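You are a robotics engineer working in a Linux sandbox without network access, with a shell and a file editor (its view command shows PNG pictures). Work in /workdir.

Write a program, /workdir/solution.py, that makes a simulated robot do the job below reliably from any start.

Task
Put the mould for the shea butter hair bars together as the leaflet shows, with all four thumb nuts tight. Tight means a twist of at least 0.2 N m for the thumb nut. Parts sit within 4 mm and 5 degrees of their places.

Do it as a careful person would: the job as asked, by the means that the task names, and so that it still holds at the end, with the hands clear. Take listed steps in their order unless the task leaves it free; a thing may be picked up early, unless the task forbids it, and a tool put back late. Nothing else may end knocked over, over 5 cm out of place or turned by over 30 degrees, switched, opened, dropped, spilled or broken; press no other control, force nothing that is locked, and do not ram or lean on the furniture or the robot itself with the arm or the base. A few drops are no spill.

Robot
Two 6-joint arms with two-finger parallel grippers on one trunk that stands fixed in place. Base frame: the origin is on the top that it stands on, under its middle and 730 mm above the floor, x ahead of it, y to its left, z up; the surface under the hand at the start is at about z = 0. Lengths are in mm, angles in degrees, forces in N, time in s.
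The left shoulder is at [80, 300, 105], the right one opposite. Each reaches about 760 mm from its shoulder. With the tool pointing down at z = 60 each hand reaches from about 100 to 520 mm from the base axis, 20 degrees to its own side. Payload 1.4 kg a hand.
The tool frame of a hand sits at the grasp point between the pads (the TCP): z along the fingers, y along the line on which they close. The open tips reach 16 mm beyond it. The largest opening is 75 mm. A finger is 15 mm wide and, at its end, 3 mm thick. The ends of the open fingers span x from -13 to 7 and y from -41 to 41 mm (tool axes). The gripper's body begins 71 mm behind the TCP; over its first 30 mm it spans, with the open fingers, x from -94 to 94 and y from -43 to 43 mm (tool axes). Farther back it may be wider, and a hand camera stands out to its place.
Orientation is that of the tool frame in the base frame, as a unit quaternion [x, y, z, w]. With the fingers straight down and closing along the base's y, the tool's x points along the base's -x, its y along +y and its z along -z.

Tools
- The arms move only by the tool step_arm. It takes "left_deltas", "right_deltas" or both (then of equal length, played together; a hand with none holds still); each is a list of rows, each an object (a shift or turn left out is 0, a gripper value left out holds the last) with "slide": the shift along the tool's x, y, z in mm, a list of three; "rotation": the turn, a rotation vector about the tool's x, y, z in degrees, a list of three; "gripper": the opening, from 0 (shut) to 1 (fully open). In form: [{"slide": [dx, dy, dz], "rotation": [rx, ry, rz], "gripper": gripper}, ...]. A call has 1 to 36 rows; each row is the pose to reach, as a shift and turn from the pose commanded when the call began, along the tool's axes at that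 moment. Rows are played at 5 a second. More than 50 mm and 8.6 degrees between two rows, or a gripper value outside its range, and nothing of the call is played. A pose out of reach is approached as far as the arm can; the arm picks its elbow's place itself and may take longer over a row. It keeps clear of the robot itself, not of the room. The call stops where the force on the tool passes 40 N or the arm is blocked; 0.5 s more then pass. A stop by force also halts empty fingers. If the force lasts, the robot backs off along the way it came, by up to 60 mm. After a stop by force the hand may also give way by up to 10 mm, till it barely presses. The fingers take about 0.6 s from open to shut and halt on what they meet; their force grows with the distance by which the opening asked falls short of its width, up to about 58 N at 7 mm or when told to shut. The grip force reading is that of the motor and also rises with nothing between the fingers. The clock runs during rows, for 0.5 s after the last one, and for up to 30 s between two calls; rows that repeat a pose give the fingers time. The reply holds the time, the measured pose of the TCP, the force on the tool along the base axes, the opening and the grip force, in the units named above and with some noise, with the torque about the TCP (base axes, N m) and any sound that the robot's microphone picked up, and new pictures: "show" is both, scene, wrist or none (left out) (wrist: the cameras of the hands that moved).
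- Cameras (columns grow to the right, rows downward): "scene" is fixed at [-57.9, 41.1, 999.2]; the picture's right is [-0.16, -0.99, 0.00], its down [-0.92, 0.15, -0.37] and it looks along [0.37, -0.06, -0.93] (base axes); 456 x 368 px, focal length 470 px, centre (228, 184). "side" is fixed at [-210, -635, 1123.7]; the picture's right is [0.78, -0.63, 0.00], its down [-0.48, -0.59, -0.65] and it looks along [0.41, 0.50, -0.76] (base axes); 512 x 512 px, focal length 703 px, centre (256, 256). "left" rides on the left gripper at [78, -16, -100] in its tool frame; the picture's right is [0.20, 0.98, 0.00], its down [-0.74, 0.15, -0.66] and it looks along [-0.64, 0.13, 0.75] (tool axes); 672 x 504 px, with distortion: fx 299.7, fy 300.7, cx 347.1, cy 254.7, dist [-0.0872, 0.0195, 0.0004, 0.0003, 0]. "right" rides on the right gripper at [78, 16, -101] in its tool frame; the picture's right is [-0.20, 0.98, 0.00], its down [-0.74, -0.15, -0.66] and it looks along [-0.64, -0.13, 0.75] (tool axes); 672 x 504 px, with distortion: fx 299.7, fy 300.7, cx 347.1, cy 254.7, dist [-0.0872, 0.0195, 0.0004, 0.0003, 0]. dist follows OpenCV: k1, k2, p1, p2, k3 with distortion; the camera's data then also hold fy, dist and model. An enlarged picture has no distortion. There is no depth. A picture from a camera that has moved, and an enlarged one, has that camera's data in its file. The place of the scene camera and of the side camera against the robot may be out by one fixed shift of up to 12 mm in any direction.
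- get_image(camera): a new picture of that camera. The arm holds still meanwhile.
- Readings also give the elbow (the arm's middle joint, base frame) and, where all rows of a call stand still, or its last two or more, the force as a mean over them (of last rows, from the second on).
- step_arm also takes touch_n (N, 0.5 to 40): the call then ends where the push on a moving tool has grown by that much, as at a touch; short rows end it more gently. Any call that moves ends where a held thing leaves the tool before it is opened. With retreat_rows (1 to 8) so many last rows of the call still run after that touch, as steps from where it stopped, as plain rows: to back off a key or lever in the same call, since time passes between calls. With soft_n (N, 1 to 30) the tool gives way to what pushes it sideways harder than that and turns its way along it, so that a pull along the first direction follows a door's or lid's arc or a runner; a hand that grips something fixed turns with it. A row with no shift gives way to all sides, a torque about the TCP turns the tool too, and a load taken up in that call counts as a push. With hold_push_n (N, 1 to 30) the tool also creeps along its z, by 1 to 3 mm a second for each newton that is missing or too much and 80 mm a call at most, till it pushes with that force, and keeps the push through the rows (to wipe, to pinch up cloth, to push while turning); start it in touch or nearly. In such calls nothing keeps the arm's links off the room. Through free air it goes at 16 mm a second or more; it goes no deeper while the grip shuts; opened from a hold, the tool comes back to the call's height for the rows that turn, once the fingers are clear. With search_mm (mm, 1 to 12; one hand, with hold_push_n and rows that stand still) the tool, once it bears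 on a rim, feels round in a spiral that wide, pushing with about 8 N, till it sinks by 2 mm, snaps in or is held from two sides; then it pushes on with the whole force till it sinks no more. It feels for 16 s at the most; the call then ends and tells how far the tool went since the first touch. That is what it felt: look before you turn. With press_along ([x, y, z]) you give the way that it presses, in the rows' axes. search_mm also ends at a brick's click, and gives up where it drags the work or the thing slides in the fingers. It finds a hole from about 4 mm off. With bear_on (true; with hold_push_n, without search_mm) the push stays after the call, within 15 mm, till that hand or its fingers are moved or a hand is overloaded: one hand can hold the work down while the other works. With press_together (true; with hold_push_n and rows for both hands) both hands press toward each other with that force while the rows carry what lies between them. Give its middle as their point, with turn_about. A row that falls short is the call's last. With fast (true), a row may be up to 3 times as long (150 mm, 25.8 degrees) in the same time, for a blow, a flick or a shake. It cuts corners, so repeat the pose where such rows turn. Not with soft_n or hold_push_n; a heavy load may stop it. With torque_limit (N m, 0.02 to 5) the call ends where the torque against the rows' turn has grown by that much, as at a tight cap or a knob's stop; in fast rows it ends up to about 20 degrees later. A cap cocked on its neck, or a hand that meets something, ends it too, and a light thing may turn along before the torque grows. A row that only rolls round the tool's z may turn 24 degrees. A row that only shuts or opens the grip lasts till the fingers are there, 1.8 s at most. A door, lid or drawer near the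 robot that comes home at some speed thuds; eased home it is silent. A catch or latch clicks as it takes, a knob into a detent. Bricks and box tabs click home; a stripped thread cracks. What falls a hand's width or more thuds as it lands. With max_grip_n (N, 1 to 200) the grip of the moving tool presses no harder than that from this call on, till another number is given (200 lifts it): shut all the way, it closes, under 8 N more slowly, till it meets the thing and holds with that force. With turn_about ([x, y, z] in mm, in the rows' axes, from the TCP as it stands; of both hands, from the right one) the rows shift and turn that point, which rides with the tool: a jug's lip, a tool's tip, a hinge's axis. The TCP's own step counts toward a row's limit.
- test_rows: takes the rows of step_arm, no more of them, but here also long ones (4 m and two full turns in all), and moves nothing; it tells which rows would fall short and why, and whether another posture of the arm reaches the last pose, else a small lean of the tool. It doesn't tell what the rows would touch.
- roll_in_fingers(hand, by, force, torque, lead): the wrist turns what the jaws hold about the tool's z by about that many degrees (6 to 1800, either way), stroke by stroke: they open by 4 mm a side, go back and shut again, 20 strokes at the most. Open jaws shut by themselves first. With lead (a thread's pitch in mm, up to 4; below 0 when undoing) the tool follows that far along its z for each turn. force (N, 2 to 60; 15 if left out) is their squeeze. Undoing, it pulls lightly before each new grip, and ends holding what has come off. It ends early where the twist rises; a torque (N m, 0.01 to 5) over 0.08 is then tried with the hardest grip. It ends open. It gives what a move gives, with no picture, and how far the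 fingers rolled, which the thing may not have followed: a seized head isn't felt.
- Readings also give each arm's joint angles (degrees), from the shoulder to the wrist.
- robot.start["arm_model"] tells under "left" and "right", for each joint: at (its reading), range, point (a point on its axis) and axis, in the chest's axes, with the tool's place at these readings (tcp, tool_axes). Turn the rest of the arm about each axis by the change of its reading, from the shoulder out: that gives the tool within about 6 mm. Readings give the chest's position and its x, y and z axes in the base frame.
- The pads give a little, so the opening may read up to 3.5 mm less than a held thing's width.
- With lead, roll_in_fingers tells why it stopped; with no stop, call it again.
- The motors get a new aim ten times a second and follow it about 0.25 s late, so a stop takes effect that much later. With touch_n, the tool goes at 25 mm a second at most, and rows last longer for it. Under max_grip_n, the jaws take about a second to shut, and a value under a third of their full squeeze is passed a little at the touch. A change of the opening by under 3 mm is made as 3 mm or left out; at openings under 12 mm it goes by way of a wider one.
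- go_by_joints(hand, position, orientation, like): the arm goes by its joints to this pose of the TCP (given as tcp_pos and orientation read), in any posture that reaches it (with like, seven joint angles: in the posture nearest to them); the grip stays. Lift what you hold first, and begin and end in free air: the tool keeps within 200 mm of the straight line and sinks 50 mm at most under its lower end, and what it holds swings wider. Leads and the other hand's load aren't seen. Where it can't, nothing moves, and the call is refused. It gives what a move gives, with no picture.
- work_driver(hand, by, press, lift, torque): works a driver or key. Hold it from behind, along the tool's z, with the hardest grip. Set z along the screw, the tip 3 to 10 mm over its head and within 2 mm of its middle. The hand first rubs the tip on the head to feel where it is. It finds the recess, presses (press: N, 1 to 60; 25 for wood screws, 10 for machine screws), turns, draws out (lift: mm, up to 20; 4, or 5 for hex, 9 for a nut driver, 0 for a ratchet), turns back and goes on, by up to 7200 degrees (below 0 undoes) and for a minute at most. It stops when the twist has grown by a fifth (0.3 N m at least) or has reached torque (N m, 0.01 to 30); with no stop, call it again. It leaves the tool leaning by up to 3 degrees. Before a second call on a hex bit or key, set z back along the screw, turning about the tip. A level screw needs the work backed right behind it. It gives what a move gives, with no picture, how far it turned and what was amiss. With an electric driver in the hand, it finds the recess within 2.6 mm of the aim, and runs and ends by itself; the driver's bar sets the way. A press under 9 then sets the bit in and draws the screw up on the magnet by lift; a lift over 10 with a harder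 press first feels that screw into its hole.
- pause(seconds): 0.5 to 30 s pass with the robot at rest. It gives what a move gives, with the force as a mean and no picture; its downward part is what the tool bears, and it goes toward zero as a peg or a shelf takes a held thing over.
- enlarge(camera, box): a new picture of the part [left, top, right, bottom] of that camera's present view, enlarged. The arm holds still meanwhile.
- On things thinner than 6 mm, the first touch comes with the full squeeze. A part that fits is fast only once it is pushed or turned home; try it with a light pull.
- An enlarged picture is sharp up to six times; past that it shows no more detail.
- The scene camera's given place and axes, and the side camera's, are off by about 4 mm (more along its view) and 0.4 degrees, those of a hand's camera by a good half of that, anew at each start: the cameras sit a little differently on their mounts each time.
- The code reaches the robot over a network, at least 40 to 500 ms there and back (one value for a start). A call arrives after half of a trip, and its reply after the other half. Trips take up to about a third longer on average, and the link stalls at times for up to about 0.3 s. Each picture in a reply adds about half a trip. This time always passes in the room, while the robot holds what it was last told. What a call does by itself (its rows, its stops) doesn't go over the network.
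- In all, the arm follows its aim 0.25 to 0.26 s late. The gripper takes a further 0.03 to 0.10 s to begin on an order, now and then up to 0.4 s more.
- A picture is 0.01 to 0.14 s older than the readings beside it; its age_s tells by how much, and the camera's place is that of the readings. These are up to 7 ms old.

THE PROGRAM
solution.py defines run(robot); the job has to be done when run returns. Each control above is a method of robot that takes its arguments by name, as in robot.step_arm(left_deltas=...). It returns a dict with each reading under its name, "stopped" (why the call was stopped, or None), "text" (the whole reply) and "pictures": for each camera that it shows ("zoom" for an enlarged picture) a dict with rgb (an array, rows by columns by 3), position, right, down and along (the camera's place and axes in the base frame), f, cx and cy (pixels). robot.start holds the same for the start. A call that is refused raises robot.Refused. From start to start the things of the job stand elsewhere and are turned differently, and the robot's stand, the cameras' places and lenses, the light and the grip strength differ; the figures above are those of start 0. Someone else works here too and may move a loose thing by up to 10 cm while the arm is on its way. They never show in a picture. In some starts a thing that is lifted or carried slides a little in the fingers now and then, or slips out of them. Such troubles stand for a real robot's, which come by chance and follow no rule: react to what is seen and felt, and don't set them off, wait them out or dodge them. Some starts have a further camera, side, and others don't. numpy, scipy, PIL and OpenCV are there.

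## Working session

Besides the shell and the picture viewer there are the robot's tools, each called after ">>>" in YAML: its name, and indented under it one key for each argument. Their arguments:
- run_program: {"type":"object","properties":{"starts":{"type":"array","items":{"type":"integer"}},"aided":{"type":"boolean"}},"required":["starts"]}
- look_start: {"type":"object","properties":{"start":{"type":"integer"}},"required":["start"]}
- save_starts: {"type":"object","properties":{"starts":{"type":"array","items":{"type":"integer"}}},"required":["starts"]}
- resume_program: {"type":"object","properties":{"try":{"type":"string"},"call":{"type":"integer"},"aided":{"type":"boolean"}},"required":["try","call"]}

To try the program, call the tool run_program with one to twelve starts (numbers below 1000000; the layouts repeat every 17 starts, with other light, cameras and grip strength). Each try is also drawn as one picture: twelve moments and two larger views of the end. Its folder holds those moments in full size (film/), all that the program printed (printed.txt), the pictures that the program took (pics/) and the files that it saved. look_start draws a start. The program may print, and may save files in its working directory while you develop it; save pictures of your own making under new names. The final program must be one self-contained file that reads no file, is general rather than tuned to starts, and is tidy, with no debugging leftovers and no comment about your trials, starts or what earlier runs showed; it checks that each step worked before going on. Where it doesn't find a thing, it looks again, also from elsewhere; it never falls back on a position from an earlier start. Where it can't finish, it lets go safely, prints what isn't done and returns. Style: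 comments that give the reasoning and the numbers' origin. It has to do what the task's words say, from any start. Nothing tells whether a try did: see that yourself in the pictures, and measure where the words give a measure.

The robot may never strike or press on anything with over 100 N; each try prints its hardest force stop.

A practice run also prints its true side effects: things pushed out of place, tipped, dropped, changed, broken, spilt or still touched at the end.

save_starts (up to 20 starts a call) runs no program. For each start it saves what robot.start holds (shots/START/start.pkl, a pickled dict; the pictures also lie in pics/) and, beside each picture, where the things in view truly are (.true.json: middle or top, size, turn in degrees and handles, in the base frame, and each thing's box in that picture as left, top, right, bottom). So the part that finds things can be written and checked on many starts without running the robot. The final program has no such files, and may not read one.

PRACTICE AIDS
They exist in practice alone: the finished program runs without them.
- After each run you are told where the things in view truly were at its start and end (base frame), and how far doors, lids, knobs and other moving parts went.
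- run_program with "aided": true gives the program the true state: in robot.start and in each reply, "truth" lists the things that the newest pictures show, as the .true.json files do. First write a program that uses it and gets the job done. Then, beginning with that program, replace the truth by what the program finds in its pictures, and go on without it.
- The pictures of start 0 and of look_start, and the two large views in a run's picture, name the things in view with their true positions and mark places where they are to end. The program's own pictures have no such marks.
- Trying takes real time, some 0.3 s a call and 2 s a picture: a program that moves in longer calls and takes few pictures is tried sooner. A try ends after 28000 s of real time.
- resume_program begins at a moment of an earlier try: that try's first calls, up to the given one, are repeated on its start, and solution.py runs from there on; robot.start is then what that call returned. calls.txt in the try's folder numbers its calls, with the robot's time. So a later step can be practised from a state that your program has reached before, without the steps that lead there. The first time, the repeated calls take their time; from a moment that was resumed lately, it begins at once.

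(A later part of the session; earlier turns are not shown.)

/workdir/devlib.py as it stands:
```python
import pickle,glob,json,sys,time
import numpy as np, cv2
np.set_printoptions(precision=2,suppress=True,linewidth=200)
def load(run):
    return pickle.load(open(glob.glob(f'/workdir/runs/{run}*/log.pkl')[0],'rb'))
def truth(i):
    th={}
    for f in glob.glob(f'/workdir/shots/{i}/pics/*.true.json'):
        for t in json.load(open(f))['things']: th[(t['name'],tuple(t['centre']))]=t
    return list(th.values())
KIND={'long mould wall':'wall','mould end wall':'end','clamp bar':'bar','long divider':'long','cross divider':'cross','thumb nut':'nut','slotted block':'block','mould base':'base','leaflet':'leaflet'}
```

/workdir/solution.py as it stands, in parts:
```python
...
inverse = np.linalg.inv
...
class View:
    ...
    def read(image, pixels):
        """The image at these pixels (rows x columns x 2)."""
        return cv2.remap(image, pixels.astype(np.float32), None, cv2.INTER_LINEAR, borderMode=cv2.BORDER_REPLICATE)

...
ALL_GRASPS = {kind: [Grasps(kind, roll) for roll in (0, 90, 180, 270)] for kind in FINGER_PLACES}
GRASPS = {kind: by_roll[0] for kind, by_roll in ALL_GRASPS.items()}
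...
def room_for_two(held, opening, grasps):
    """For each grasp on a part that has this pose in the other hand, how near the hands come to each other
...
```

```bash
cd /workdir; cat r_inj.py; cat t30.py | head -50; for s in 1 10 11 13; do echo == $s; grep -v "  view\|in hand\|test_rows" runs/022_start$s/log.txt | grep -i "inject\|TROUBLE\|close in\|fetch\|make room\|HOPE\|meeting c\|reach across\|DROPPED" | cut -c1-190 | tail -22; done
```

```text
def topple(j,arm,away):
    part=arm.held; j.rise(arm)
    if away:
        spots,onward=j.spots(part,np.zeros((2,len(GRASPS[part.kind].poses))))
        costs=Room(arm,loaded=False).costs(arm.opening,spots@inverse(part.local),20)+onward.clip(0,20)
        if len(costs) and np.isfinite(costs.min()): j.bring(arm,[spots[np.argmin(costs)]],20)
    T=part.pose(); room=Room(arm); best=None
    for ang in ((130,-130,115,-115,100,-100,85,-85,70,-70,55,-55) if part.kind=='nut' else (65,-65,50,-50,35,-35)):
        for dz in (0,25,50):
            for yaw in ((0,90) if part.kind=='nut' else (0,)):
                P=shifted(T,dz*UP)@pose(part.shape.middle)@pose(turn=(ang*(yaw==0),ang*(yaw!=0),0))@pose(-part.shape.middle); q=arm.posture(P@inverse(part.local))
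                if best is None and arm.leeway(q)>3 and min(room.clearance(q,40)[0],room.clearance(q,40)[1],room.clearance(q,40)[2]-40)>15: best=q
    if best is not None: arm.go([best])
    TRACE('say','INJECT drop',part.kind,part.middle(),best is not None)
    arm.grip(70); arm.grip(0)
class Test(Job):
    def insert(s,arm,place):
        if s.dropping:
            s.dropping=False; topple(s,arm,s.away); raise Trouble('injected')
        TRACE('say','RECOVERED, in hand',arm.held.kind,'errand',place is not None)
        if arm.held.kind=='wall': Job.insert(s,arm,place)
        else: s.done=True; Job.lay_aside(s,arm)
        s.done=True
    def set_down(s,arm,spot):
        if s.dropping:
            s.dropping=False; topple(s,arm,s.away); raise Trouble('injected')
        Job.set_down(s,arm,spot); s.done=True
def run(robot):
    def body(robot):
        j=Test(robot); j.park(); j.survey()
        k=int(abs(robot.start['left_tcp_pos'][0]*10+robot.start['right_tcp_pos'][1]*10))
        seq=[['nut','nut','wall','nut'],['nut','end','nut','nut'],['nut','bar','nut','nut'],['nut','nut','cross','nut']][k%4]
        allparts=j.parts; res=[]
        for n,kind in enumerate(seq):
            if DEV['t']>600: break
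            j.parts=allparts; j.choose_posts()
            try: part=j.plan([p for p in j.parts if p.kind==kind and p.parent is not j.base])[0]
            except Hemmed: print('hemmed'); continue
            j.parts=[p for p in allparts if p.kind!=kind or p is part or p.parent is j.base]
            j.dropping=True; j.away=(k//4+n)%3>0; j.done=False; troubled=False; tr=[]
            for step in range(10):
                if DEV['t']>850: break
                TRACE('checkpoint',j,kind)
                try:
                    if troubled: j.recover()
                    troubled=False
                    j.step(kind)
                except (Trouble,ValueError) as e: TRACE('say','TROUBLE',e); troubled=True; tr.append(str(e)[:60])
                except Hopeless as e: TRACE('say','HOPELESS',e); tr.append('HOPELESS '+str(e)); break
                if j.done: break
            print(kind,'away' if j.away else 'here','done' if j.done else 'NOT DONE',step+1,'t%.0f'%DEV['t'],tr[1:])
            j.recover()
            for a in j.arms:
                if a.held: a.grip(75); p=a.held; a.held=None; j.lose(p)
            for p in j.lost: allparts=[x for x in allparts if x is not p]
            j.lost={}; j.empty=[]
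    dev_run(robot,body)
import sys,time
from devlib import *
exec(open('solution.py').read())
j=restore_job('runs/021_start215/ck0740.pkl')
giver=[a for a in j.arms if a.held][0]; taker=j.other(giver); part=giver.held
grasps,places=GRASPS[part.kind],j.free_places(part.kind)
put,gaps=np.array([j.put_costs(taker,part.kind,P) for P in places]),room_for_two(part.local,giver.opening,grasps)
costs=put.min(0).clip(0,12)+grasps.costs+8*ramp(gaps,20,0)**2
print('held',inverse(part.local)[:3,3],inverse(part.local)[:3,2],'gaps',np.sort(gaps)[::-1][:30],(gaps>=6).sum(),len(gaps))
c=np.where(gaps>min(HAND_GAP,gaps.max()-1.5),costs,np.inf)
for g in np.argsort(c)[:60]:
    if np.isfinite(c[g]):
        rel=part.local@grasps.poses[g]; print(g,'%.1f gap %.1f'%(c[g],gaps[g]),rel[:3,3],rel[:3,2].round(2).tolist(),rel[:3,1].round(2).tolist())
for seed in range(6):
    j.world.random=np.random.default_rng(seed); t0=time.time(); LOG.clear()
    try:
        T,g=j.meeting(giver,taker,c); back=pose((0,0,-STAND_OFF))
        a,b=T@inverse(part.local),T@grasps.poses[g]
        print(LOG[-1][1][:120],'\n ',giver.posture(np.array([a,a@back])).round().tolist(),taker.posture(np.array([b,b@back])).round().tolist(),'%.1fs'%(time.time()-t0))
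    except Trouble as e: print(e)
== 1
  81  225.3 fetch end right cost 4.8 grasp [-24.   13.5  22.5] [-0. -1. -0.]
  92  250.9 meeting cost 3.5 of which grasp 2.9 at [284.9   2.1 291.5] up [-0.18, 0.62, 0.76] grasp [23.4 -0.  46.5] [-0.3  0.  -0.9]
  97  268.6 reach across 110.0 off [ 0.4 -1.3 -3.5] 0.9 match 0.97
  98  268.6 reach across 65 off [  0.6  -1.3 -48.7] 0.9 match 0.97
 100  273.9 reach across 65 off [0.3 2.2 3.4] 0.4 match 1.00
 101  273.9 reach across 35 off [  0.1   2.  -26.7] 0.4 match 0.97
 103  277.8 reach across 35 off [-0.7  0.3  1.1] 0.7 match 0.93
 104  277.8 reach across 0 off [ -0.6   0.3 -33.7] 0.8 match 0.94
 106  281.6 reach across 0 off [ 0.1 -0.1  0.8] 0.5 match 0.97
 133  351.1 INJECT drop nut [128.6  71.8 149.5] True
 135  354.7 TROUBLE injected
 136  354.7 DROPPED nut at [128.   72.5 151. ]
 142  374.9 close in nut known True kept False at [ 47.7 105.7  13.1] up [-1.0, -0.03, -0.0] y [0.0, 0.0, -1.0]
 145  386.2 close in nut known True kept True at [ 48.1 105.2  13. ] up [-1.0, -0.02, -0.0] y [0.0, -0.0, -1.0]
 145  386.2 TROUBLE no hand can take the thumb nut to its place
 145  386.2 TROUBLE no hand can take the thumb nut to its place
 145  386.2 TROUBLE no hand can take the thumb nut to its place
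 145  386.2 TROUBLE no hand can take the thumb nut to its place
 145  386.2 TROUBLE no hand can take the thumb nut to its place
 145  386.2 TROUBLE no hand can take the thumb nut to its place
 145  386.2 TROUBLE no hand can take the thumb nut to its place
 145  386.2 TROUBLE no hand can take the thumb nut to its place
== 10
 248  586.3 TROUBLE no hand can take the cross divider to its place
 248  586.3 TROUBLE no hand can take the cross divider to its place
 248  586.3 TROUBLE no hand can take the cross divider to its place
 248  586.3 TROUBLE no hand can take the cross divider to its place
 248  586.3 TROUBLE no hand can take the cross divider to its place
 248  586.3 TROUBLE no hand can take the cross divider to its place
 248  586.3 TROUBLE no hand can take the cross divider to its place
 248  586.3 TROUBLE no hand can take the cross divider to its place
 260  625.4 INJECT drop nut [129.7  37.9 151.2] True
 262  629.3 TROUBLE injected
 263  629.3 DROPPED nut at [128.7  38.1 151. ]
 268  643.2 close in nut known True kept False at [248.5 123.9  13.9] up [0.73, -0.69, 0.03] y [-0.02, 0.02, 1.0]
 271  650.8 close in nut known True kept False at [155.7 121.4  13.1] up [-0.72, -0.69, -0.0] y [0.0, 0.0, -1.0]
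 275  665.3 close in nut known True kept True at [155.8 121.6  13. ] up [-0.72, -0.69, -0.0] y [0.0, 0.0, -1.0]
 275  665.3 TROUBLE no hand can take the thumb nut to its place
 275  665.3 TROUBLE no hand can take the thumb nut to its place
 275  665.3 TROUBLE no hand can take the thumb nut to its place
 275  665.3 TROUBLE no hand can take the thumb nut to its place
 275  665.3 TROUBLE no hand can take the thumb nut to its place
 275  665.3 TROUBLE no hand can take the thumb nut to its place
 275  665.3 TROUBLE no hand can take the thumb nut to its place
 275  665.3 TROUBLE no hand can take the thumb nut to its place
== 11
  24   77.6 INJECT drop nut [160.6 159.3 170.7] True
  26   81.0 TROUBLE injected
  27   81.0 DROPPED nut at [153.9 162.9 167. ]
  32   93.8 close in nut known True kept False at [214.7  55.   13.1] up [1.0, 0.06, 0.0] y [-0.0, 0.0, 1.0]
  36  111.2 close in nut known True kept True at [214.8  54.4  13.1] up [1.0, 0.05, 0.0] y [-0.0, 0.0, 1.0]
  36  111.2 TROUBLE no hand can take the thumb nut to its place
  36  111.2 TROUBLE no hand can take the thumb nut to its place
  36  111.2 TROUBLE no hand can take the thumb nut to its place
  36  111.2 TROUBLE no hand can take the thumb nut to its place
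  36  111.2 TROUBLE no hand can take the thumb nut to its place
  36  111.2 TROUBLE no hand can take the thumb nut to its place
  36  111.2 TROUBLE no hand can take the thumb nut to its place
  36  111.2 TROUBLE no hand can take the thumb nut to its place
  49  149.8 INJECT drop end [ 126.7 -137.9  139.8] True
  51  153.4 TROUBLE injected
  52  153.4 DROPPED end at [ 127.1 -139.3  141.1]
  58  169.8 close in end known True kept False at [ 130.3 -134.4   22.5] up [-0.0, -0.0, 1.0] y [0.86, 0.51, 0.0]
  61  179.2 close in end known True kept True at [ 130.6 -134.7   22.4] up [0.0, -0.0, 1.0] y [0.86, 0.5, -0.0]
== 13
 104  310.9 meeting cost 5.2 of which grasp 3.1 at [286.4 -22.2 246.9] up [0.1, 0.78, 0.62] grasp [-23.4   0.   46.5] [ 0.3  0.  -0.9]
 109  331.2 reach across 110.0 off [-0.6 -1.9 -3.1] 1.4 match 0.98
 110  331.2 reach across 65 off [ -0.5  -1.8 -48.3] 1.4 match 0.96
 112  337.7 reach across 65 off [0.5 2.5 0.5] 0.2 match 0.85
 113  337.7 reach across 35 off [  0.7   2.5 -29.4] 0.3 match 0.82
 115  342.9 reach across 35 off [1.1 0.2 1.1] 0.5 match 0.93
 116  342.9 reach across 0 off [  1.1   0.1 -33.9] 0.6 match 0.94
 118  348.4 reach across 0 off [1.  2.6 1.8] 1.0 match 0.96
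 120  351.3 reach across 0 off [1.  1.4 1. ] 0.1 match 0.98
 147  431.9 INJECT drop nut [130.3 153.9 170.7] True
 149  436.4 TROUBLE injected
 150  436.4 DROPPED nut at [130.1 154.2 173.5]
 157  466.5 close in nut known True kept False at [146.3 264.5  13.1] up [0.9, 0.44, 0.0] y [-0.0, -0.0, 1.0]
 160  475.9 close in nut known True kept True at [146.4 264.4  13.1] up [0.9, 0.44, 0.0] y [-0.0, -0.0, 1.0]
 160  475.9 TROUBLE no hand can take the thumb nut to its place
 160  475.9 TROUBLE no hand can take the thumb nut to its place
 160  475.9 TROUBLE no hand can take the thumb nut to its place
 160  475.9 TROUBLE no hand can take the thumb nut to its place
 160  475.9 TROUBLE no hand can take the thumb nut to its place
 160  475.9 TROUBLE no hand can take the thumb nut to its place
 160  475.9 TROUBLE no hand can take the thumb nut to its place
 160  475.9 TROUBLE no hand can take the thumb nut to its place
```

```bash
cd /workdir; ls runs/022_start11/*.pkl; cat > t31.py <<'E'
import sys,time
from devlib import *
exec(open('solution.py').read())
for r in range(4):
    g=ALL_GRASPS['nut'][r]
    print(r*90,len(g.poses),g.width,g.flat,g.up)
    for G,c in zip(g.poses,g.costs):
        if r in(1,): print('  ',G[:3,3].round(1),G[:3,2].round(2),G[:3,1].round(2),'%.1f'%c,'room %.1f'%room_for_two(inverse(G),g.width,GRASPS['nut']).max())
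E
python3 t31.py; grep -n "restore_job" -A25 devlib.py dev_head.py | head -60
```

```text
runs/022_start11/ck0010.pkl
runs/022_start11/ck0026.pkl
runs/022_start11/ck0036.pkl
runs/022_start11/ck0051.pkl
runs/022_start11/ck0061.pkl
runs/022_start11/log.pkl
runs/022_start11/start.pkl
0 288 26.2 False [0. 0. 1.]
90 16 15.200000000000001 False [0. 1. 0.]
   [ 6.3 12.1  7.6] [-0.5 -0.9 -0. ] [ 0.  0. -1.] 1.0 room 3.8
   [ 3.6 12.2  7.6] [-0.3 -0.9 -0. ] [ 0.  0. -1.] 0.4 room 3.9
   [ 0.8 11.8  7.6] [-0.2 -1.  -0. ] [ 0.  0. -1.] 0.1 room 3.2
   [-2.  10.9  7.6] [ 0. -1. -0.] [ 0.  0. -1.] 0.0 room 3.4
   [-4.7 11.9  7.6] [ 0.2 -1.  -0. ] [ 0.  0. -1.] 0.3 room 3.2
   [-7.4 12.4  7.6] [ 0.3 -0.9 -0. ] [ 0.  0. -1.] 1.2 room 2.9
   [-9.7 12.4  7.6] [ 0.5 -0.9 -0. ] [ 0.  0. -1.] 2.8 room 3.8
   [-11.8  11.8   7.6] [ 0.6 -0.8 -0. ] [ 0.  0. -1.] 4.9 room 4.1
   [-6.3 12.1  7.6] [ 0.5 -0.9  0. ] [-0. -0.  1.] 1.0 room 3.8
   [-3.6 12.2  7.6] [ 0.3 -0.9 -0. ] [-0. -0.  1.] 0.4 room 3.9
   [-0.8 11.8  7.6] [ 0.2 -1.  -0. ] [-0. -0.  1.] 0.1 room 3.2
   [ 2.  10.9  7.6] [-0. -1. -0.] [-0. -0.  1.] 0.0 room 3.4
   [ 4.7 11.9  7.6] [-0.2 -1.  -0. ] [-0. -0.  1.] 0.3 room 3.2
   [ 7.4 12.4  7.6] [-0.3 -0.9 -0. ] [-0. -0.  1.] 1.2 room 2.9
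   [ 9.7 12.4  7.6] [-0.5 -0.9 -0. ] [-0. -0.  1.] 2.8 room 3.8
   [11.8 11.8  7.6] [-0.6 -0.8 -0. ] [-0. -0.  1.] 4.9 room 4.1
180 144 26.200000000000003 False [ 0.  0. -1.]
270 16 15.200000000000005 False [ 0. -1. -0.]
dev_head.py:51:def restore_job(name,robot=None):
dev_head.py-52-    j=undump(name,robot)
dev_head.py-53-    if j.overview is not None: j.overview.smooth=cv2.GaussianBlur(j.overview.rgb.astype(np.float32),(0,0),0.7)
dev_head.py-54-    return j
dev_head.py-55-def save(): pickle.dump((LOG,DEV['replies'],DEV.get('keep')),open('log.pkl','wb'))
dev_head.py-56-def dev_run(robot,body):
dev_head.py-57-    DEV['on']=True; pickle.dump({k:v for k,v in robot.start.items() if k!='pictures'},open('start.pkl','wb'))
dev_head.py-58-    try: body(Rec(robot))
dev_head.py-59-    except SystemExit: print('exit')
dev_head.py-60-    except Exception: print(traceback.format_exc()[-600:]); TRACE('say',traceback.format_exc())
dev_head.py-61-    finally: save(); print('calls',DEV['calls'],'time',DEV['t'],'cpu %.0f'%time.process_time())
```

```bash
cd /workdir; for s in 2 4 10; do echo == $s; grep -v "  view\|test_rows" runs/022_start$s/log.txt | grep -B14 -A3 "shut to 0.0" | grep -v "move\|follow" | cut -c1-170 | grep -i "meeting c\|across 0\|TROUBLE\|fetch\|in hand"; done; grep -n "meeting c\|across 0" runs/022_start*/log.txt runs/021_start215/log.txt | cut -c1-200 | tail -60
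```

```text
== 2
  64  191.1 in hand 3.3 mm 4.7 deg, match 0.83
  64  191.1 meeting cost 24.7 of which grasp 20.6 at [331.1 -78.5 339.7] up [0.37, 0.86, -0.36] grasp [-3.1 -5.4 26.7] [ 0.3  0.4 -0.9]
  66  198.6 in hand 0.6 mm 0.9 deg, match 0.86
  76  220.3 reach across 0 off [  1.3  -1.1 -35.4] 1.2 match 1.00
  78  224.2 reach across 0 off [-0.5 -0.3 -1.3] 0.7 match 0.99
  82  234.5 TROUBLE the fingers shut to 0.0 mm on the thumb nut
  83  234.5 in hand 1.0 mm 1.0 deg, match 0.83
  86  247.9 in hand 0.3 mm 0.2 deg, match 0.86
== 4
  52  148.1 in hand 0.4 mm 1.3 deg, match 0.91
  52  148.1 meeting cost 24.2 of which grasp 19.6 at [330.   64.7 248.5] up [0.28, -0.89, -0.35] grasp [ 4.8  4.  26.7] [-0.4 -0.3 -0.9]
  54  156.2 in hand 0.2 mm 1.0 deg, match 0.95
  63  175.0 reach across 0 off [ -1.3   0.  -34.6] 0.6 match 1.00
  65  179.8 reach across 0 off [ 0.3 -0.2 -1.5] 0.4 match 1.00
  69  191.4 TROUBLE the fingers shut to 0.0 mm on the thumb nut
  70  191.4 in hand 1.4 mm 1.9 deg, match 0.95
  72  198.8 in hand 0.3 mm 1.3 deg, match 0.94
  72  198.8 meeting cost 27.3 of which grasp 23.2 at [377.8   3.7 355.7] up [0.39, -0.92, 0.1] grasp [ 9.1  7.6 26.4] [-0.5 -0.4 -0.8]
  74  205.8 in hand 0.3 mm 0.1 deg, match 0.91
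  83  224.8 reach across 0 off [  0.4  -0.4 -35.4] 1.1 match 0.99
  85  229.4 reach across 0 off [-1.5 -2.5  1.2] 0.6 match 1.00
  87  232.5 reach across 0 off [ 1.  -0.3 -0.1] 0.5 match 0.99
  91  245.5 TROUBLE the fingers shut to 0.0 mm on the thumb nut
  92  245.5 in hand 2.9 mm 13.2 deg, match 0.87
  94  252.2 in hand 0.8 mm 1.0 deg, match 0.88
== 10
 117  308.6 in hand 2.7 mm 0.2 deg, match 0.96
 117  308.6 meeting cost 21.9 of which grasp 19.3 at [343.5 -17.9 367.9] up [-0.21, -0.94, -0.28] grasp [ 1.1  6.2 26.7] [-0.1 -0.5 -0.9]
 119  315.4 in hand 0.5 mm 1.6 deg, match 0.94
 130  331.8 reach across 0 off [ -2.5   0.9 -36.3] 1.0 match 1.00
 132  335.5 reach across 0 off [ 0.8 -0.1 -1.1] 0.4 match 1.00
 136  346.1 TROUBLE the fingers shut to 0.0 mm on the thumb nut
 137  346.1 in hand 1.7 mm 2.1 deg, match 0.96
 139  350.3 in hand 0.6 mm 1.4 deg, match 0.95
 139  350.3 meeting cost 26.6 of which grasp 22.7 at [417.2 -14.6 439.6] up [0.1, -0.99, -0.1] grasp [-2.1 11.6 26.4] [ 0.1 -0.6 -0.8]
 141  356.1 in hand 0.0 mm 0.2 deg, match 0.92
 150  373.2 reach across 0 off [ -2.3  -0.2 -34.5] 1.0 match 1.00
 152  376.9 reach across 0 off [-2.1 -4.5  2. ] 0.9 match 0.99
 154  379.3 reach across 0 off [ 0.4 -0.5  0.8] 0.3 match 0.97
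 158  388.7 TROUBLE the fingers shut to 0.0 mm on the thumb nut
 159  388.7 in hand 2.8 mm 10.1 deg, match 0.96
 162  398.4 in hand 0.1 mm 0.4 deg, match 0.95
 162  398.4 meeting cost 28.7 of which grasp 24.8 at [365.5  32.4 296.5] up [-0.05, -0.89, -0.46] grasp [ 1.1  6.2 26.7] [-0.1 -0.5 -0.9]
 164  404.2 in hand 0.5 mm 0.3 deg, match 0.97
 173  418.6 reach across 0 off [ -1.6   0.1 -36.3] 0.2 match 1.00
 175  422.2 reach across 0 off [ 0.4  0.  -1.8] 0.6 match 1.00
 179  432.3 TROUBLE the fingers shut to 0.0 mm on the thumb nut
 180  432.3 in hand 2.3 mm 2.2 deg, match 0.93
 182  437.9 in hand 0.2 mm 0.9 deg, match 0.93
 182  437.9 meeting cost 22.8 of which grasp 19.3 at [354.5 -10.3 296.1] up [-0.1, -0.96, -0.27] grasp [-1.1  6.2 26.7] [ 0.1 -0.5 -0.9]
 184  443.7 in hand 1.4 mm 1.9 deg, match 0.95
 193  457.0 reach across 0 off [  1.6   0.3 -35.8] 0.3 match 1.00
 195  460.9 reach across 0 off [-0.  -0.1 -0.9] 0.5 match 1.00
 199  472.1 TROUBLE the fingers shut to 0.0 mm on the thumb nut
 200  472.1 in hand 1.9 mm 3.0 deg, match 0.99
 202  476.1 in hand 1.0 mm 1.8 deg, match 0.92
runs/022_start1/log.txt:78:  92  250.9 meeting cost 3.5 of which grasp 2.9 at [284.9   2.1 291.5] up [-0.18, 0.62, 0.76] grasp [23.4 -0.  46.5] [-0.3  0.  -0.9]
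runs/022_start1/log.txt:92: 104  277.8 reach across 0 off [ -0.6   0.3 -33.7] 0.8 match 0.94
runs/022_start1/log.txt:94: 106  281.6 reach across 0 off [ 0.1 -0.1  0.8] 0.5 match 0.97
runs/022_start10/log.txt:107: 117  308.6 meeting cost 21.9 of which grasp 19.3 at [343.5 -17.9 367.9] up [-0.21, -0.94, -0.28] grasp [ 1.1  6.2 26.7] [-0.1 -0.5 -0.9]
runs/022_start10/log.txt:123: 130  331.8 reach across 0 off [ -2.5   0.9 -36.3] 1.0 match 1.00
runs/022_start10/log.txt:125: 132  335.5 reach across 0 off [ 0.8 -0.1 -1.1] 0.4 match 1.00
runs/022_start10/log.txt:133: 139  350.3 meeting cost 26.6 of which grasp 22.7 at [417.2 -14.6 439.6] up [0.1, -0.99, -0.1] grasp [-2.1 11.6 26.4] [ 0.1 -0.6 -0.8]
runs/022_start10/log.txt:147: 150  373.2 reach across 0 off [ -2.3  -0.2 -34.5] 1.0 match 1.00
runs/022_start10/log.txt:149: 152  376.9 reach across 0 off [-2.1 -4.5  2. ] 0.9 match 0.99
runs/022_start10/log.txt:151: 154  379.3 reach across 0 off [ 0.4 -0.5  0.8] 0.3 match 0.97
runs/022_start10/log.txt:159: 162  398.4 meeting cost 28.7 of which grasp 24.8 at [365.5  32.4 296.5] up [-0.05, -0.89, -0.46] grasp [ 1.1  6.2 26.7] [-0.1 -0.5 -0.9]
runs/022_start10/log.txt:173: 173  418.6 reach across 0 off [ -1.6   0.1 -36.3] 0.2 match 1.00
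runs/022_start10/log.txt:175: 175  422.2 reach across 0 off [ 0.4  0.  -1.8] 0.6 match 1.00
runs/022_start10/log.txt:183: 182  437.9 meeting cost 22.8 of which grasp 19.3 at [354.5 -10.3 296.1] up [-0.1, -0.96, -0.27] grasp [-1.1  6.2 26.7] [ 0.1 -0.5 -0.9]
runs/022_start10/log.txt:197: 193  457.0 reach across 0 off [  1.6   0.3 -35.8] 0.3 match 1.00
runs/022_start10/log.txt:199: 195  460.9 reach across 0 off [-0.  -0.1 -0.9] 0.5 match 1.00
runs/022_start10/log.txt:207: 202  476.1 meeting cost 28.2 of which grasp 23.8 at [329.1  44.  445.7] up [0.25, -0.93, -0.26] grasp [-11.1  -4.   26.4] [ 0.6  0.2 -0.8]
runs/022_start10/log.txt:221: 214  500.0 reach across 0 off [ -0.8  -1.6 -34.3] 0.3 match 0.96
runs/022_start10/log.txt:223: 216  504.7 reach across 0 off [ 0.  -0.6  1.2] 1.0 match 0.97
runs/022_start13/log.txt:98: 104  310.9 meeting cost 5.2 of which grasp 3.1 at [286.4 -22.2 246.9] up [0.1, 0.78, 0.62] grasp [-23.4   0.   46.5] [ 0.3  0.  -0.9]
runs/022_start13/log.txt:112: 116  342.9 reach across 0 off [  1.1   0.1 -33.9] 0.6 match 0.94
runs/022_start13/log.txt:114: 118  348.4 reach across 0 off [1.  2.6 1.8] 1.0 match 0.96
runs/022_start13/log.txt:116: 120  351.3 reach across 0 off [1.  1.4 1. ] 0.1 match 0.98
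runs/022_start2/log.txt:60:  64  191.1 meeting cost 24.7 of which grasp 20.6 at [331.1 -78.5 339.7] up [0.37, 0.86, -0.36] grasp [-3.1 -5.4 26.7] [ 0.3  0.4 -0.9]
runs/022_start2/log.txt:74:  76  220.3 reach across 0 off [  1.3  -1.1 -35.4] 1.2 match 1.00
runs/022_start2/log.txt:76:  78  224.2 reach across 0 off [-0.5 -0.3 -1.3] 0.7 match 0.99
runs/022_start2/log.txt:84:  86  247.9 meeting cost 28.1 of which grasp 24.3 at [336.5   3.7 338.9] up [0.26, 0.96, -0.09] grasp [ -5.9 -10.2  26.4] [ 0.3  0.6 -0.8]
runs/022_start2/log.txt:98:  97  270.4 reach across 0 off [ -1.6   1.5 -33.7] 1.1 match 0.95
runs/022_start2/log.txt:100:  99  275.0 reach across 0 off [-0.2  0.3 -0.9] 0.4 match 0.96
runs/022_start2/log.txt:142: 146  401.7 meeting cost 6.5 of which grasp 5.1 at [250.  -55.1 306. ] up [0.05, 0.71, 0.7] grasp [23.4 -0.  46.5] [-0.3  0.  -0.9]
runs/022_start2/log.txt:156: 158  433.7 reach across 0 off [ -0.1   1.1 -33.7] 0.4 match 0.93
runs/022_start2/log.txt:158: 160  438.3 reach across 0 off [-0.1  0.8 -0.3] 0.5 match 0.97
runs/022_start4/log.txt:43:  52  148.1 meeting cost 24.2 of which grasp 19.6 at [330.   64.7 248.5] up [0.28, -0.89, -0.35] grasp [ 4.8  4.  26.7] [-0.4 -0.3 -0.9]
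runs/022_start4/log.txt:57:  63  175.0 reach across 0 off [ -1.3   0.  -34.6] 0.6 match 1.00
runs/022_start4/log.txt:59:  65  179.8 reach across 0 off [ 0.3 -0.2 -1.5] 0.4 match 1.00
runs/022_start4/log.txt:67:  72  198.8 meeting cost 27.3 of which grasp 23.2 at [377.8   3.7 355.7] up [0.39, -0.92, 0.1] grasp [ 9.1  7.6 26.4] [-0.5 -0.4 -0.8]
runs/022_start4/log.txt:81:  83  224.8 reach across 0 off [  0.4  -0.4 -35.4] 1.1 match 0.99
runs/022_start4/log.txt:83:  85  229.4 reach across 0 off [-1.5 -2.5  1.2] 0.6 match 1.00
runs/022_start4/log.txt:85:  87  232.5 reach across 0 off [ 1.  -0.3 -0.1] 0.5 match 0.99
runs/022_start4/log.txt:93:  94  252.2 meeting cost 26.7 of which grasp 21.5 at [349.8  17.4 333.9] up [0.2, -0.98, -0.03] grasp [ 7.5  6.3 20.5] [-0.4 -0.3 -0.9]
runs/022_start4/log.txt:107: 105  277.6 reach across 0 off [ -1.   -0.5 -35.5] 0.7 match 0.99
runs/022_start4/log.txt:109: 107  282.5 reach across 0 off [-0.7 -0.8 -0.9] 0.7 match 0.99
runs/022_start5/log.txt:86: 101  259.7 meeting cost 8.1 of which grasp 5.5 at [261.   21.9 173.4] up [-0.7, 0.26, 0.67] grasp [-23.4   0.   46.5] [ 0.3  0.  -0.9]
runs/022_start5/log.txt:100: 113  289.7 reach across 0 off [  0.2  -1.3 -33. ] 0.8 match 0.93
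runs/022_start5/log.txt:102: 115  294.2 reach across 0 off [ 0.6 -0.9  1.5] 0.4 match 0.97
runs/022_start8/log.txt:101: 125  367.8 meeting cost 24.8 of which grasp 20.2 at [349.  -57.1 353.7] up [0.4, 0.89, -0.21] grasp [-5.9  2.1 26.7] [ 0.5 -0.2 -0.9]
runs/022_start8/log.txt:115: 136  390.4 reach across 0 off [ -0.5  -0.2 -34.7] 0.2 match 1.00
runs/022_start8/log.txt:117: 138  393.4 reach across 0 off [ 0.4  0.  -0.5] 0.5 match 0.98
runs/022_start8/log.txt:172: 202  552.4 meeting cost 8.7 of which grasp 7.8 at [328.  -11.3 312.7] up [-0.07, 0.53, 0.84] grasp [-54.7   0.   42.5] [ 0.5  0.  -0.9]
runs/022_start8/log.txt:186: 213  572.2 reach across 0 off [  0.2   0.6 -32. ] 0.6 match 0.96
runs/022_start8/log.txt:188: 215  576.0 reach across 0 off [1.  0.7 0.4] 0.5 match 0.97
runs/021_start215/log.txt:742: 748 1465.4 meeting cost 27.4 of which grasp 19.5 at [257.1  38.  282.4] up [0.03, -0.94, -0.33] grasp [-0.1  0.8 26.4] [ 0.  -0.2 -1. ]
runs/021_start215/log.txt:764: 772 1545.1 reach across 0 off [  0.8   0.6 -34.8] 1.0 match 1.00
runs/021_start215/log.txt:766: 774 1549.7 reach across 0 off [-2.3  0.8 -1. ] 0.7 match 0.95
runs/021_start215/log.txt:768: 776 1552.0 reach across 0 off [-1.3 -0.2 -0.5] 0.6 match 0.93
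```

```bash
cd /workdir; cp -r src old/src_022; for s in 5 6 3; do echo == $s; grep -v "  view\|in hand\|test_rows" runs/022_start$s/log.txt | grep -A40 "INJECT" | grep -i "inject\|TROUBLE\|close in\|choice\|HOPE\|DROPPED" | cut -c1-200 | tail -14; ls runs/022_start$s/*.pkl | tr '\n' ' '; done; cat mont.py; cat t27.py | head -40
```

```text
== 5
 161  424.8 close in nut known False kept False at [264.4 273.1  18. ] up [0.96, 0.22, -0.19] y [0.19, 0.05, 0.98]
 175  475.9 close in nut known False kept False at [318.1 142.9  10.8] up [-0.4, -0.58, 0.71] y [0.4, 0.58, 0.71]
 177  483.5 close in nut known False kept False at [318.1 142.9  10.8] up [-0.4, -0.58, 0.71] y [0.4, 0.58, 0.71]
 179  491.0 close in nut known False kept False at [318.1 142.9  10.8] up [-0.4, -0.58, 0.71] y [0.4, 0.58, 0.71]
 179  491.0 TROUBLE what looked like the thumb nut from afar is not it
 195  544.4 close in nut known False kept False at [373.4 435.6  10.8] up [0.21, 0.68, 0.71] y [-0.21, -0.68, 0.71]
 197  552.8 close in nut known False kept False at [373.4 435.7  10.8] up [0.21, 0.68, 0.71] y [-0.21, -0.68, 0.71]
 199  559.4 close in nut known False kept False at [373.4 435.7  10.8] up [0.21, 0.68, 0.71] y [-0.21, -0.68, 0.71]
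 199  559.4 TROUBLE what looked like the thumb nut from afar is not it
 213  601.0 close in nut known False kept False at [ 247.9 -261.1   28.8] up [-0.86, -0.47, -0.21] y [0.18, 0.11, -0.98]
 217  619.4 close in nut known False kept False at [ 247.9 -261.1   28.8] up [-0.86, -0.47, -0.21] y [0.18, 0.11, -0.98]
 220  633.1 close in nut known False kept False at [ 247.9 -261.1   28.8] up [-0.86, -0.47, -0.21] y [0.18, 0.11, -0.98]
 220  633.1 TROUBLE what looked like the thumb nut from afar is not it
 271  756.0 HOPELESS not found: thumb nut
runs/022_start5/ck0016.pkl runs/022_start5/ck0033.pkl runs/022_start5/ck0043.pkl runs/022_start5/ck0063.pkl runs/022_start5/ck0078.pkl runs/022_start5/ck0087.pkl runs/022_start5/ck0099.pkl runs/022_start5/ck0118.pkl runs/022_start5/ck0129.pkl runs/022_start5/ck0143.pkl runs/022_start5/ck0179.pkl runs/022_start5/ck0199.pkl runs/022_start5/ck0220.pkl runs/022_start5/log.pkl runs/022_start5/start.pkl == 6
  76  247.3 TROUBLE what looked like the thumb nut from afar is not it
  90  297.6 close in nut known False kept False at [199.4 130.9  19.2] up [0.49, 0.36, 0.79] y [-0.74, -0.31, 0.6]
  93  309.0 close in nut known False kept False at [199.4 130.9  19.2] up [0.49, 0.36, 0.79] y [-0.74, -0.31, 0.6]
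  97  323.9 close in nut known False kept False at [202.7 156.   10.8] up [0.67, -0.23, 0.71] y [-0.67, 0.23, 0.71]
  97  323.9 TROUBLE what looked like the thumb nut from afar is not it
 113  384.2 close in nut known False kept False at [ 503.  -149.1   26.5] up [-0.49, 0.86, 0.16] y [-0.08, 0.14, -0.99]
 115  390.9 close in nut known False kept False at [ 503.  -149.1   26.6] up [-0.49, 0.86, 0.16] y [-0.08, 0.14, -0.99]
 117  399.4 close in nut known False kept False at [ 503.  -149.2   26.6] up [-0.49, 0.86, 0.16] y [-0.08, 0.14, -0.99]
 117  399.4 TROUBLE what looked like the thumb nut from afar is not it
 132  456.4 close in nut known False kept False at [277.8 180.5  18.5] up [0.51, 0.31, 0.8] y [-0.74, -0.31, 0.59]
 136  477.2 close in nut known False kept False at [277.8 180.5  18.5] up [0.51, 0.31, 0.8] y [-0.74, -0.31, 0.59]
 140  491.6 close in nut known False kept False at [220.8 169.5  10.8] up [-0.01, -0.71, 0.71] y [0.01, 0.71, 0.71]
 140  491.6 TROUBLE what looked like the thumb nut from afar is not it
 193  630.6 HOPELESS not found: thumb nut
runs/022_start6/ck0014.pkl runs/022_start6/ck0029.pkl runs/022_start6/ck0076.pkl runs/022_start6/ck0097.pkl runs/022_start6/ck0117.pkl runs/022_start6/ck0140.pkl runs/022_start6/log.pkl runs/022_start6/start.pkl == 3
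 145  440.3 TROUBLE what looked like the end wall from afar is not it
 158  493.0 close in end known False kept False at [ 312.7 -349.2   36.3] up [0.62, 0.09, 0.78] y [-0.78, -0.05, 0.63]
 160  501.6 close in end known False kept False at [ 312.7 -349.2   36.3] up [0.62, 0.09, 0.78] y [-0.78, -0.05, 0.63]
 162  512.3 close in end known False kept False at [ 312.7 -349.2   36.3] up [0.62, 0.09, 0.78] y [-0.78, -0.05, 0.63]
 162  512.3 TROUBLE what looked like the end wall from afar is not it
 173  560.6 close in end known False kept False at [ 165.6 -362.9   19.8] up [-0.99, -0.11, 0.0] y [0.0, 0.0, 1.0]
 176  567.2 close in end known False kept False at [ 208.6 -328.6   21.4] up [-0.12, 0.99, 0.01] y [-0.01, 0.01, -1.0]
 179  574.6 close in end known False kept False at [ 161.3 -342.1   24.1] up [0.99, 0.08, 0.14] y [-0.13, -0.17, 0.98]
 179  574.6 TROUBLE what looked like the end wall from afar is not it
 191  623.3 close in end known False kept False at [167.  434.7  18.7] up [-0.14, -0.69, 0.71] y [0.14, 0.69, 0.71]
 194  631.7 close in end known False kept False at [ 92.8 504.2  21.7] up [-0.49, 0.02, 0.87] y [-0.86, -0.14, -0.48]
 196  641.0 close in end known False kept False at [ 92.9 504.1  21.7] up [-0.49, 0.02, 0.87] y [-0.86, -0.14, -0.49]
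 196  641.0 TROUBLE what looked like the end wall from afar is not it
 249  771.0 HOPELESS not found: end wall
runs/022_start3/ck0010.pkl runs/022_start3/ck0026.pkl runs/022_start3/ck0056.pkl runs/022_start3/ck0077.pkl runs/022_start3/ck0093.pkl runs/022_start3/ck0127.pkl runs/022_start3/ck0145.pkl runs/022_start3/ck0162.pkl runs/022_start3/ck0179.pkl runs/022_start3/ck0196.pkl runs/022_start3/log.pkl runs/022_start3/start.pkl import sys
from PIL import Image
def mont(files,out,cols=3,scale=1.0):
    ims=[Image.open(f).convert('RGB') if isinstance(f,str) else Image.fromarray(f) for f in files]
    ims=[i.resize((int(i.width*scale),int(i.height*scale)),Image.LANCZOS) for i in ims]
    W=max(i.width for i in ims);H=max(i.height for i in ims)
    rows=(len(ims)+cols-1)//cols
    m=Image.new('RGB',(W*cols,H*rows))
    for j,im in enumerate(ims): m.paste(im,((j%cols)*W,(j//cols)*H))
    m.save(out)
if __name__=='__main__':
    mont(sys.argv[4:],sys.argv[1],int(sys.argv[2]),float(sys.argv[3]))
import sys,glob
exec(open('solution.py').read())
from mont import mont
ims=[]; NAME={'wall':'long mould wall','end':'mould end wall','long':'long divider','cross':'cross divider','bar':'clamp bar','nut':'thumb nut'}
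for f in sorted(sum([glob.glob(p) for p in sys.argv[2:]],[])):
    j,arm,part,point,pic,truth=undump(f)
    view=View(pic,arm.camera); t0=time.time(); LOG.clear(); was=part.known
    kept=j.find_lost(view,part,point[:2]-170,point[:2]+170)
    tr=[np.array(t['centre']) for t in truth if t['name']==NAME[part.kind]] if truth else []
    s=f[6:-4]
    if part.known:
        m=part.middle(); d=min([m-t for t in tr],key=np.linalg.norm) if tr else None
        ch=sorted([(l[-1],l[-2]) for l in LOG if l[0]=='choice'],key=lambda x:-x[0])
        mk=judge(j.world,view,[part]); im=view.rgb.copy()
        print(s,part.kind,'was',int(was),'kept',int(kept),'at',m,'off',d,'up',part.pose()[:3,2].round(2).tolist(),'y',part.pose()[:3,1].round(1).tolist(),'match %.2f'%part.match,'ev',[(round(float(c[0]),1),round(float(c[1]),1)) for c in ch[:3]],'%.1fs'%(time.time()-t0))
        for u,fo in zip(mk.pixels[mk.on_edge],mk.found[mk.on_edge]): cv2.circle(im,(int(u[0]*16),int(u[1]*16)),12,(0,255,0) if fo>.5 else (255,0,0),-1,cv2.LINE_AA,4)
        c=view.project(apply(inverse(arm.camera.pose()),m))
    else:
        print(s,part.kind,'NOT FOUND',[t-point for t in tr if np.linalg.norm(t-point)<200],'%.1fs'%(time.time()-t0)); im=view.rgb.copy(); c=view.project(apply(inverse(arm.camera.pose()),point))
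    c=np.clip(c,(130,130),(672-130,504-130)).astype(int); im=im[c[1]-130:c[1]+130,c[0]-130:c[0]+130].copy(); cv2.putText(im,s,(2,12),0,0.45,(255,255,255)); ims.append(im)
mont(ims,sys.argv[1],7,1.0)
```

```bash
cd /workdir; for s in 5 6; do echo == $s; grep -v "  view\|in hand\|test_rows" runs/022_start$s/log.txt | grep -i "inject\|TROUBLE\|close in\|HOPE\|DROPPED" | cut -c1-170 | grep -A5 "INJECT drop nut" | tail -7; ls runs/022_start$s/pics | grep png | tr '\n' ' ' | cut -c1-300; echo; ls runs/022_start$s | grep jpg | tr '\n' ' ' | cut -c1-900; done; sed -n 1,50p dev_head.py
```

```text
== 5
--
 141  359.7 INJECT drop nut [185.5 191.9 173.5] True
 143  363.6 TROUBLE injected
 144  363.6 DROPPED nut at [183.3 192.2 176. ]
 150  383.1 close in nut known True kept False at [270.7 259.4  17.9] up [0.21, 0.83, -0.51] y [-0.42, -0.39, -0.82]
 155  403.4 close in nut known False kept False at [270.7 268.6  13.1] up [-0.8, -0.6, -0.0] y [0.0, 0.0, -1.0]
 158  414.9 close in nut known False kept False at [272.6 269.7   7.1] up [0.06, -0.06, 1.0] y [0.0, 1.0, 0.06]
000_left.png 000_right.png 000_scene.png 000_side.png 010_zoom.png 011_zoom.png 012_zoom.png 013_zoom.png 025_right.png 029_left.png 031_left.png 034_left.png 043_left.png 049_right.png 050_zoom.png 054_left.png 055_zoom.png 058_right.png 061_left.png 063_left.png 066_left.png 072_left.png 075_left.

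o0010.jpg o0021.jpg o0023.jpg o0025.jpg o0027.jpg o0034.jpg o0038.jpg o0039.jpg o0042.jpg o0043.jpg o0045.jpg o0047.jpg o0049.jpg o0051.jpg o0056.jpg o0058.jpg o0062.jpg o0065.jpg o0067.jpg o0069.jpg o0071.jpg o0079.jpg o0083.jpg o0084.jpg o0086.jpg o0087.jpg o0092.jpg o0094.jpg o0096.jpg o0101.jpg o0103.jpg o0106.jpg o0107.jpg o0109.jpg o0110.jpg o0112.jpg o0113.jpg o0115.jpg o0121.jpg o0123.jpg o0127.jpg o0131.jpg o0133.jpg o0135.jpg o0137.jpg o0144.jpg o0149.jpg o0150.jpg o0154.jpg o0155.jpg o0157.jpg o0158.jpg o0160.jpg o0161.jpg o0169.jpg o0174.jpg o0175.jpg o0177.jpg o0179.jpg o0187.jpg o0191.jpg o0195.jpg o0197.jpg o0199.jpg o0206.jpg o0210.jpg o0213.jpg o0217.jpg o0220.jpg o0226.jpg o0230.jpg o0236.jpg o0240.jpg o0246.jpg o0250.jpg o0253.jpg o0255.jpg o0257.jpg o0259.jpg o0261.jpg o0263.jpg o0265.jpg o0267.jpg o0269.jpg o0271.jpg 
== 6
  27   76.0 INJECT drop nut [219.8 353.9 166.4] True
  29   79.8 TROUBLE injected
  30   79.8 DROPPED nut at [218.6 354.3 166.9]
  35   91.8 close in nut known False kept False at [376.4 268.7  10.7] up [0.67, 0.23, 0.71] y [-0.67, -0.23, 0.71]
  40  115.8 close in nut known True kept False at [379.7 264.   14.9] up [-0.34, -0.68, 0.65] y [0.32, 0.57, 0.76]
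  44  130.8 close in nut known True kept False at [382.2 268.7  10.7] up [-0.69, -0.13, 0.71] y [0.69, 0.13, 0.71]
000_left.png 000_right.png 000_scene.png 000_side.png 010_zoom.png 011_zoom.png 012_zoom.png 013_zoom.png 021_right.png 024_left.png 026_left.png 029_left.png 039_left.png 044_left.png 045_zoom.png 051_right.png 052_zoom.png 057_left.png 058_zoom.png 061_left.png 062_zoom.png 065_left.png 066_zoom.p

o0010.jpg o0017.jpg o0019.jpg o0021.jpg o0023.jpg o0030.jpg o0034.jpg o0035.jpg o0039.jpg o0040.jpg o0043.jpg o0044.jpg o0046.jpg o0047.jpg o0049.jpg o0050.jpg o0057.jpg o0061.jpg o0065.jpg o0066.jpg o0068.jpg o0069.jpg o0072.jpg o0075.jpg o0076.jpg o0082.jpg o0086.jpg o0090.jpg o0093.jpg o0096.jpg o0097.jpg o0105.jpg o0109.jpg o0113.jpg o0115.jpg o0117.jpg o0123.jpg o0127.jpg o0132.jpg o0136.jpg o0139.jpg o0140.jpg o0148.jpg o0152.jpg o0158.jpg o0162.jpg o0168.jpg o0172.jpg o0175.jpg o0177.jpg o0179.jpg o0181.jpg o0183.jpg o0185.jpg o0187.jpg o0189.jpg o0191.jpg o0193.jpg 
import gc, pickle, os, time, sys, traceback, io
LOG=[]; DEV={'calls':0,'t':0,'f':None,'on':False,'replies':[],'t0':time.time(),'limit':7000}
np.set_printoptions(precision=1,suppress=True,linewidth=200)
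class Rec:
    def __init__(s,robot): s.robot=robot; s.start=robot.start; s.Refused=robot.Refused
    def __getattr__(s,name):
        f=getattr(s.robot,name)
        def call(**k):
            if time.time()-DEV['t0']>DEV['limit']: print('WALL LIMIT'); raise SystemExit
            r=f(**k); DEV['calls']+=1; DEV['t']=r.get('time_s',DEV['t'])
            if name in('get_image','enlarge'):
                for p in r['pictures'].values(): p['ordinal']=sum(x[0] in('get_image','enlarge') for x in DEV['replies'])
            DEV['replies'].append((name,k,{a:b for a,b in r.items() if a!='pictures'}))
            if r.get('stopped') or 'sound' in r['text'] or 'heard' in r['text'] or name not in('step_arm','get_image','enlarge','go_by_joints'): TRACE('say',name+' -> '+' | '.join(l for l in r['text'].split('\n') if not l.startswith(('left_','right_','chest','time_s'))))
            return r
        return call
class Pk(pickle.Pickler):
    def persistent_id(s,o):
        if isinstance(o,Rec): return ('robot',)
        if isinstance(o,Shape): return ('shape',[k for k,v in SHAPES.items() if v is o][0])
        if isinstance(o,type) and globals().get(o.__name__) is o and o.__module__==Rec.__module__: return ('class',o.__name__)
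def dump(o,name):
    with open(name,'wb') as f: Pk(f).dump(o)
def undump(name,robot=None):
    class U(pickle.Unpickler):
        def persistent_load(s,p): return robot if p[0]=='robot' else SHAPES[p[1]] if p[0]=='shape' else globals()[p[1]]
    return U(open(name,'rb')).load()
def TRACE(tag,*a):
    if not DEV['on']:
        LOG.append((tag,)+a); return
    if DEV['f'] is None: DEV['f']=open('log.txt','w')
    if tag=='say': print('%4d %6.1f'%(DEV['calls'],DEV['t']),*a,file=DEV['f'],flush=True)
    elif tag=='view':
        gc.collect(); b,v,name=a; im=v.rgb.copy(); m=getattr(v,'marks',None)
        if name in('find','refind'):
            th=b.world.present(); keep=[(t.count,t.match,t.fill) for t in th]; judge(b.world,v,th); m=v.marks
            for t,k in zip(th,keep): t.count,t.match,t.fill=k
        if name in('watch','own'): DEV.setdefault('keep',[]).append((DEV['calls'],name,v.ordinal,v.focal,v.centre,v.dist,v.camera.pose(),[(t.kind,t.pose(),t.match) for t in v.all],[(a.name,a.q.copy(),a.tool.local.copy(),a.opening) for a in b.arms],~b.world.arms[0].hides(v.camera,m.where) if 0 else None))
        if m is not None:
            for u,f in zip(m.pixels[m.on_edge],m.found[m.on_edge]): cv2.circle(im,(int(u[0]*16),int(u[1]*16)),12,(0,255,0) if f>.5 else (255,0,0),-1,cv2.LINE_AA,4)
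        cv2.imwrite('o%04d%s.jpg'%(DEV['calls'],name[0] if name in('watch','again','refind') else ''),im[...,::-1],[cv2.IMWRITE_JPEG_QUALITY,88])
        TRACE('say','  view',name,' '.join('%s%d/%d/%d'%(t.kind[:2],t.count,100*t.match,100*t.fill) for t in b.world.present() if t.count and (t in m.things or t in getattr(v,'all',()))))
    elif tag=='checkpoint':
        ov=a[0].overview; 
        if ov is not None: ov.kept={}; ov.marks=None; sm=ov.smooth; ov.smooth=None
        for arm in a[0].arms: arm.first_view.smooth=None; arm.first_view.rgb=None
        if ov is not None: ov.smooth=sm
    elif tag in('move','follow'):
        s=a[0]; LOG.append((tag,s.name,DEV['calls'],s.reading.copy(),s.aim.copy(),s.q.copy(),s.reply[s.name+'_contact_force'],s.reply[s.name+'_moment'])+a[1:])
```

```bash
cd /workdir; python3 mont.py v/a.png 3 0.9 runs/022_start5/o0150.jpg runs/022_start5/o0154.jpg runs/022_start5/o0155.jpg runs/022_start6/o0039.jpg runs/022_start6/o0040.jpg runs/022_start6/o0044.jpg
```

```text
(no output)
```

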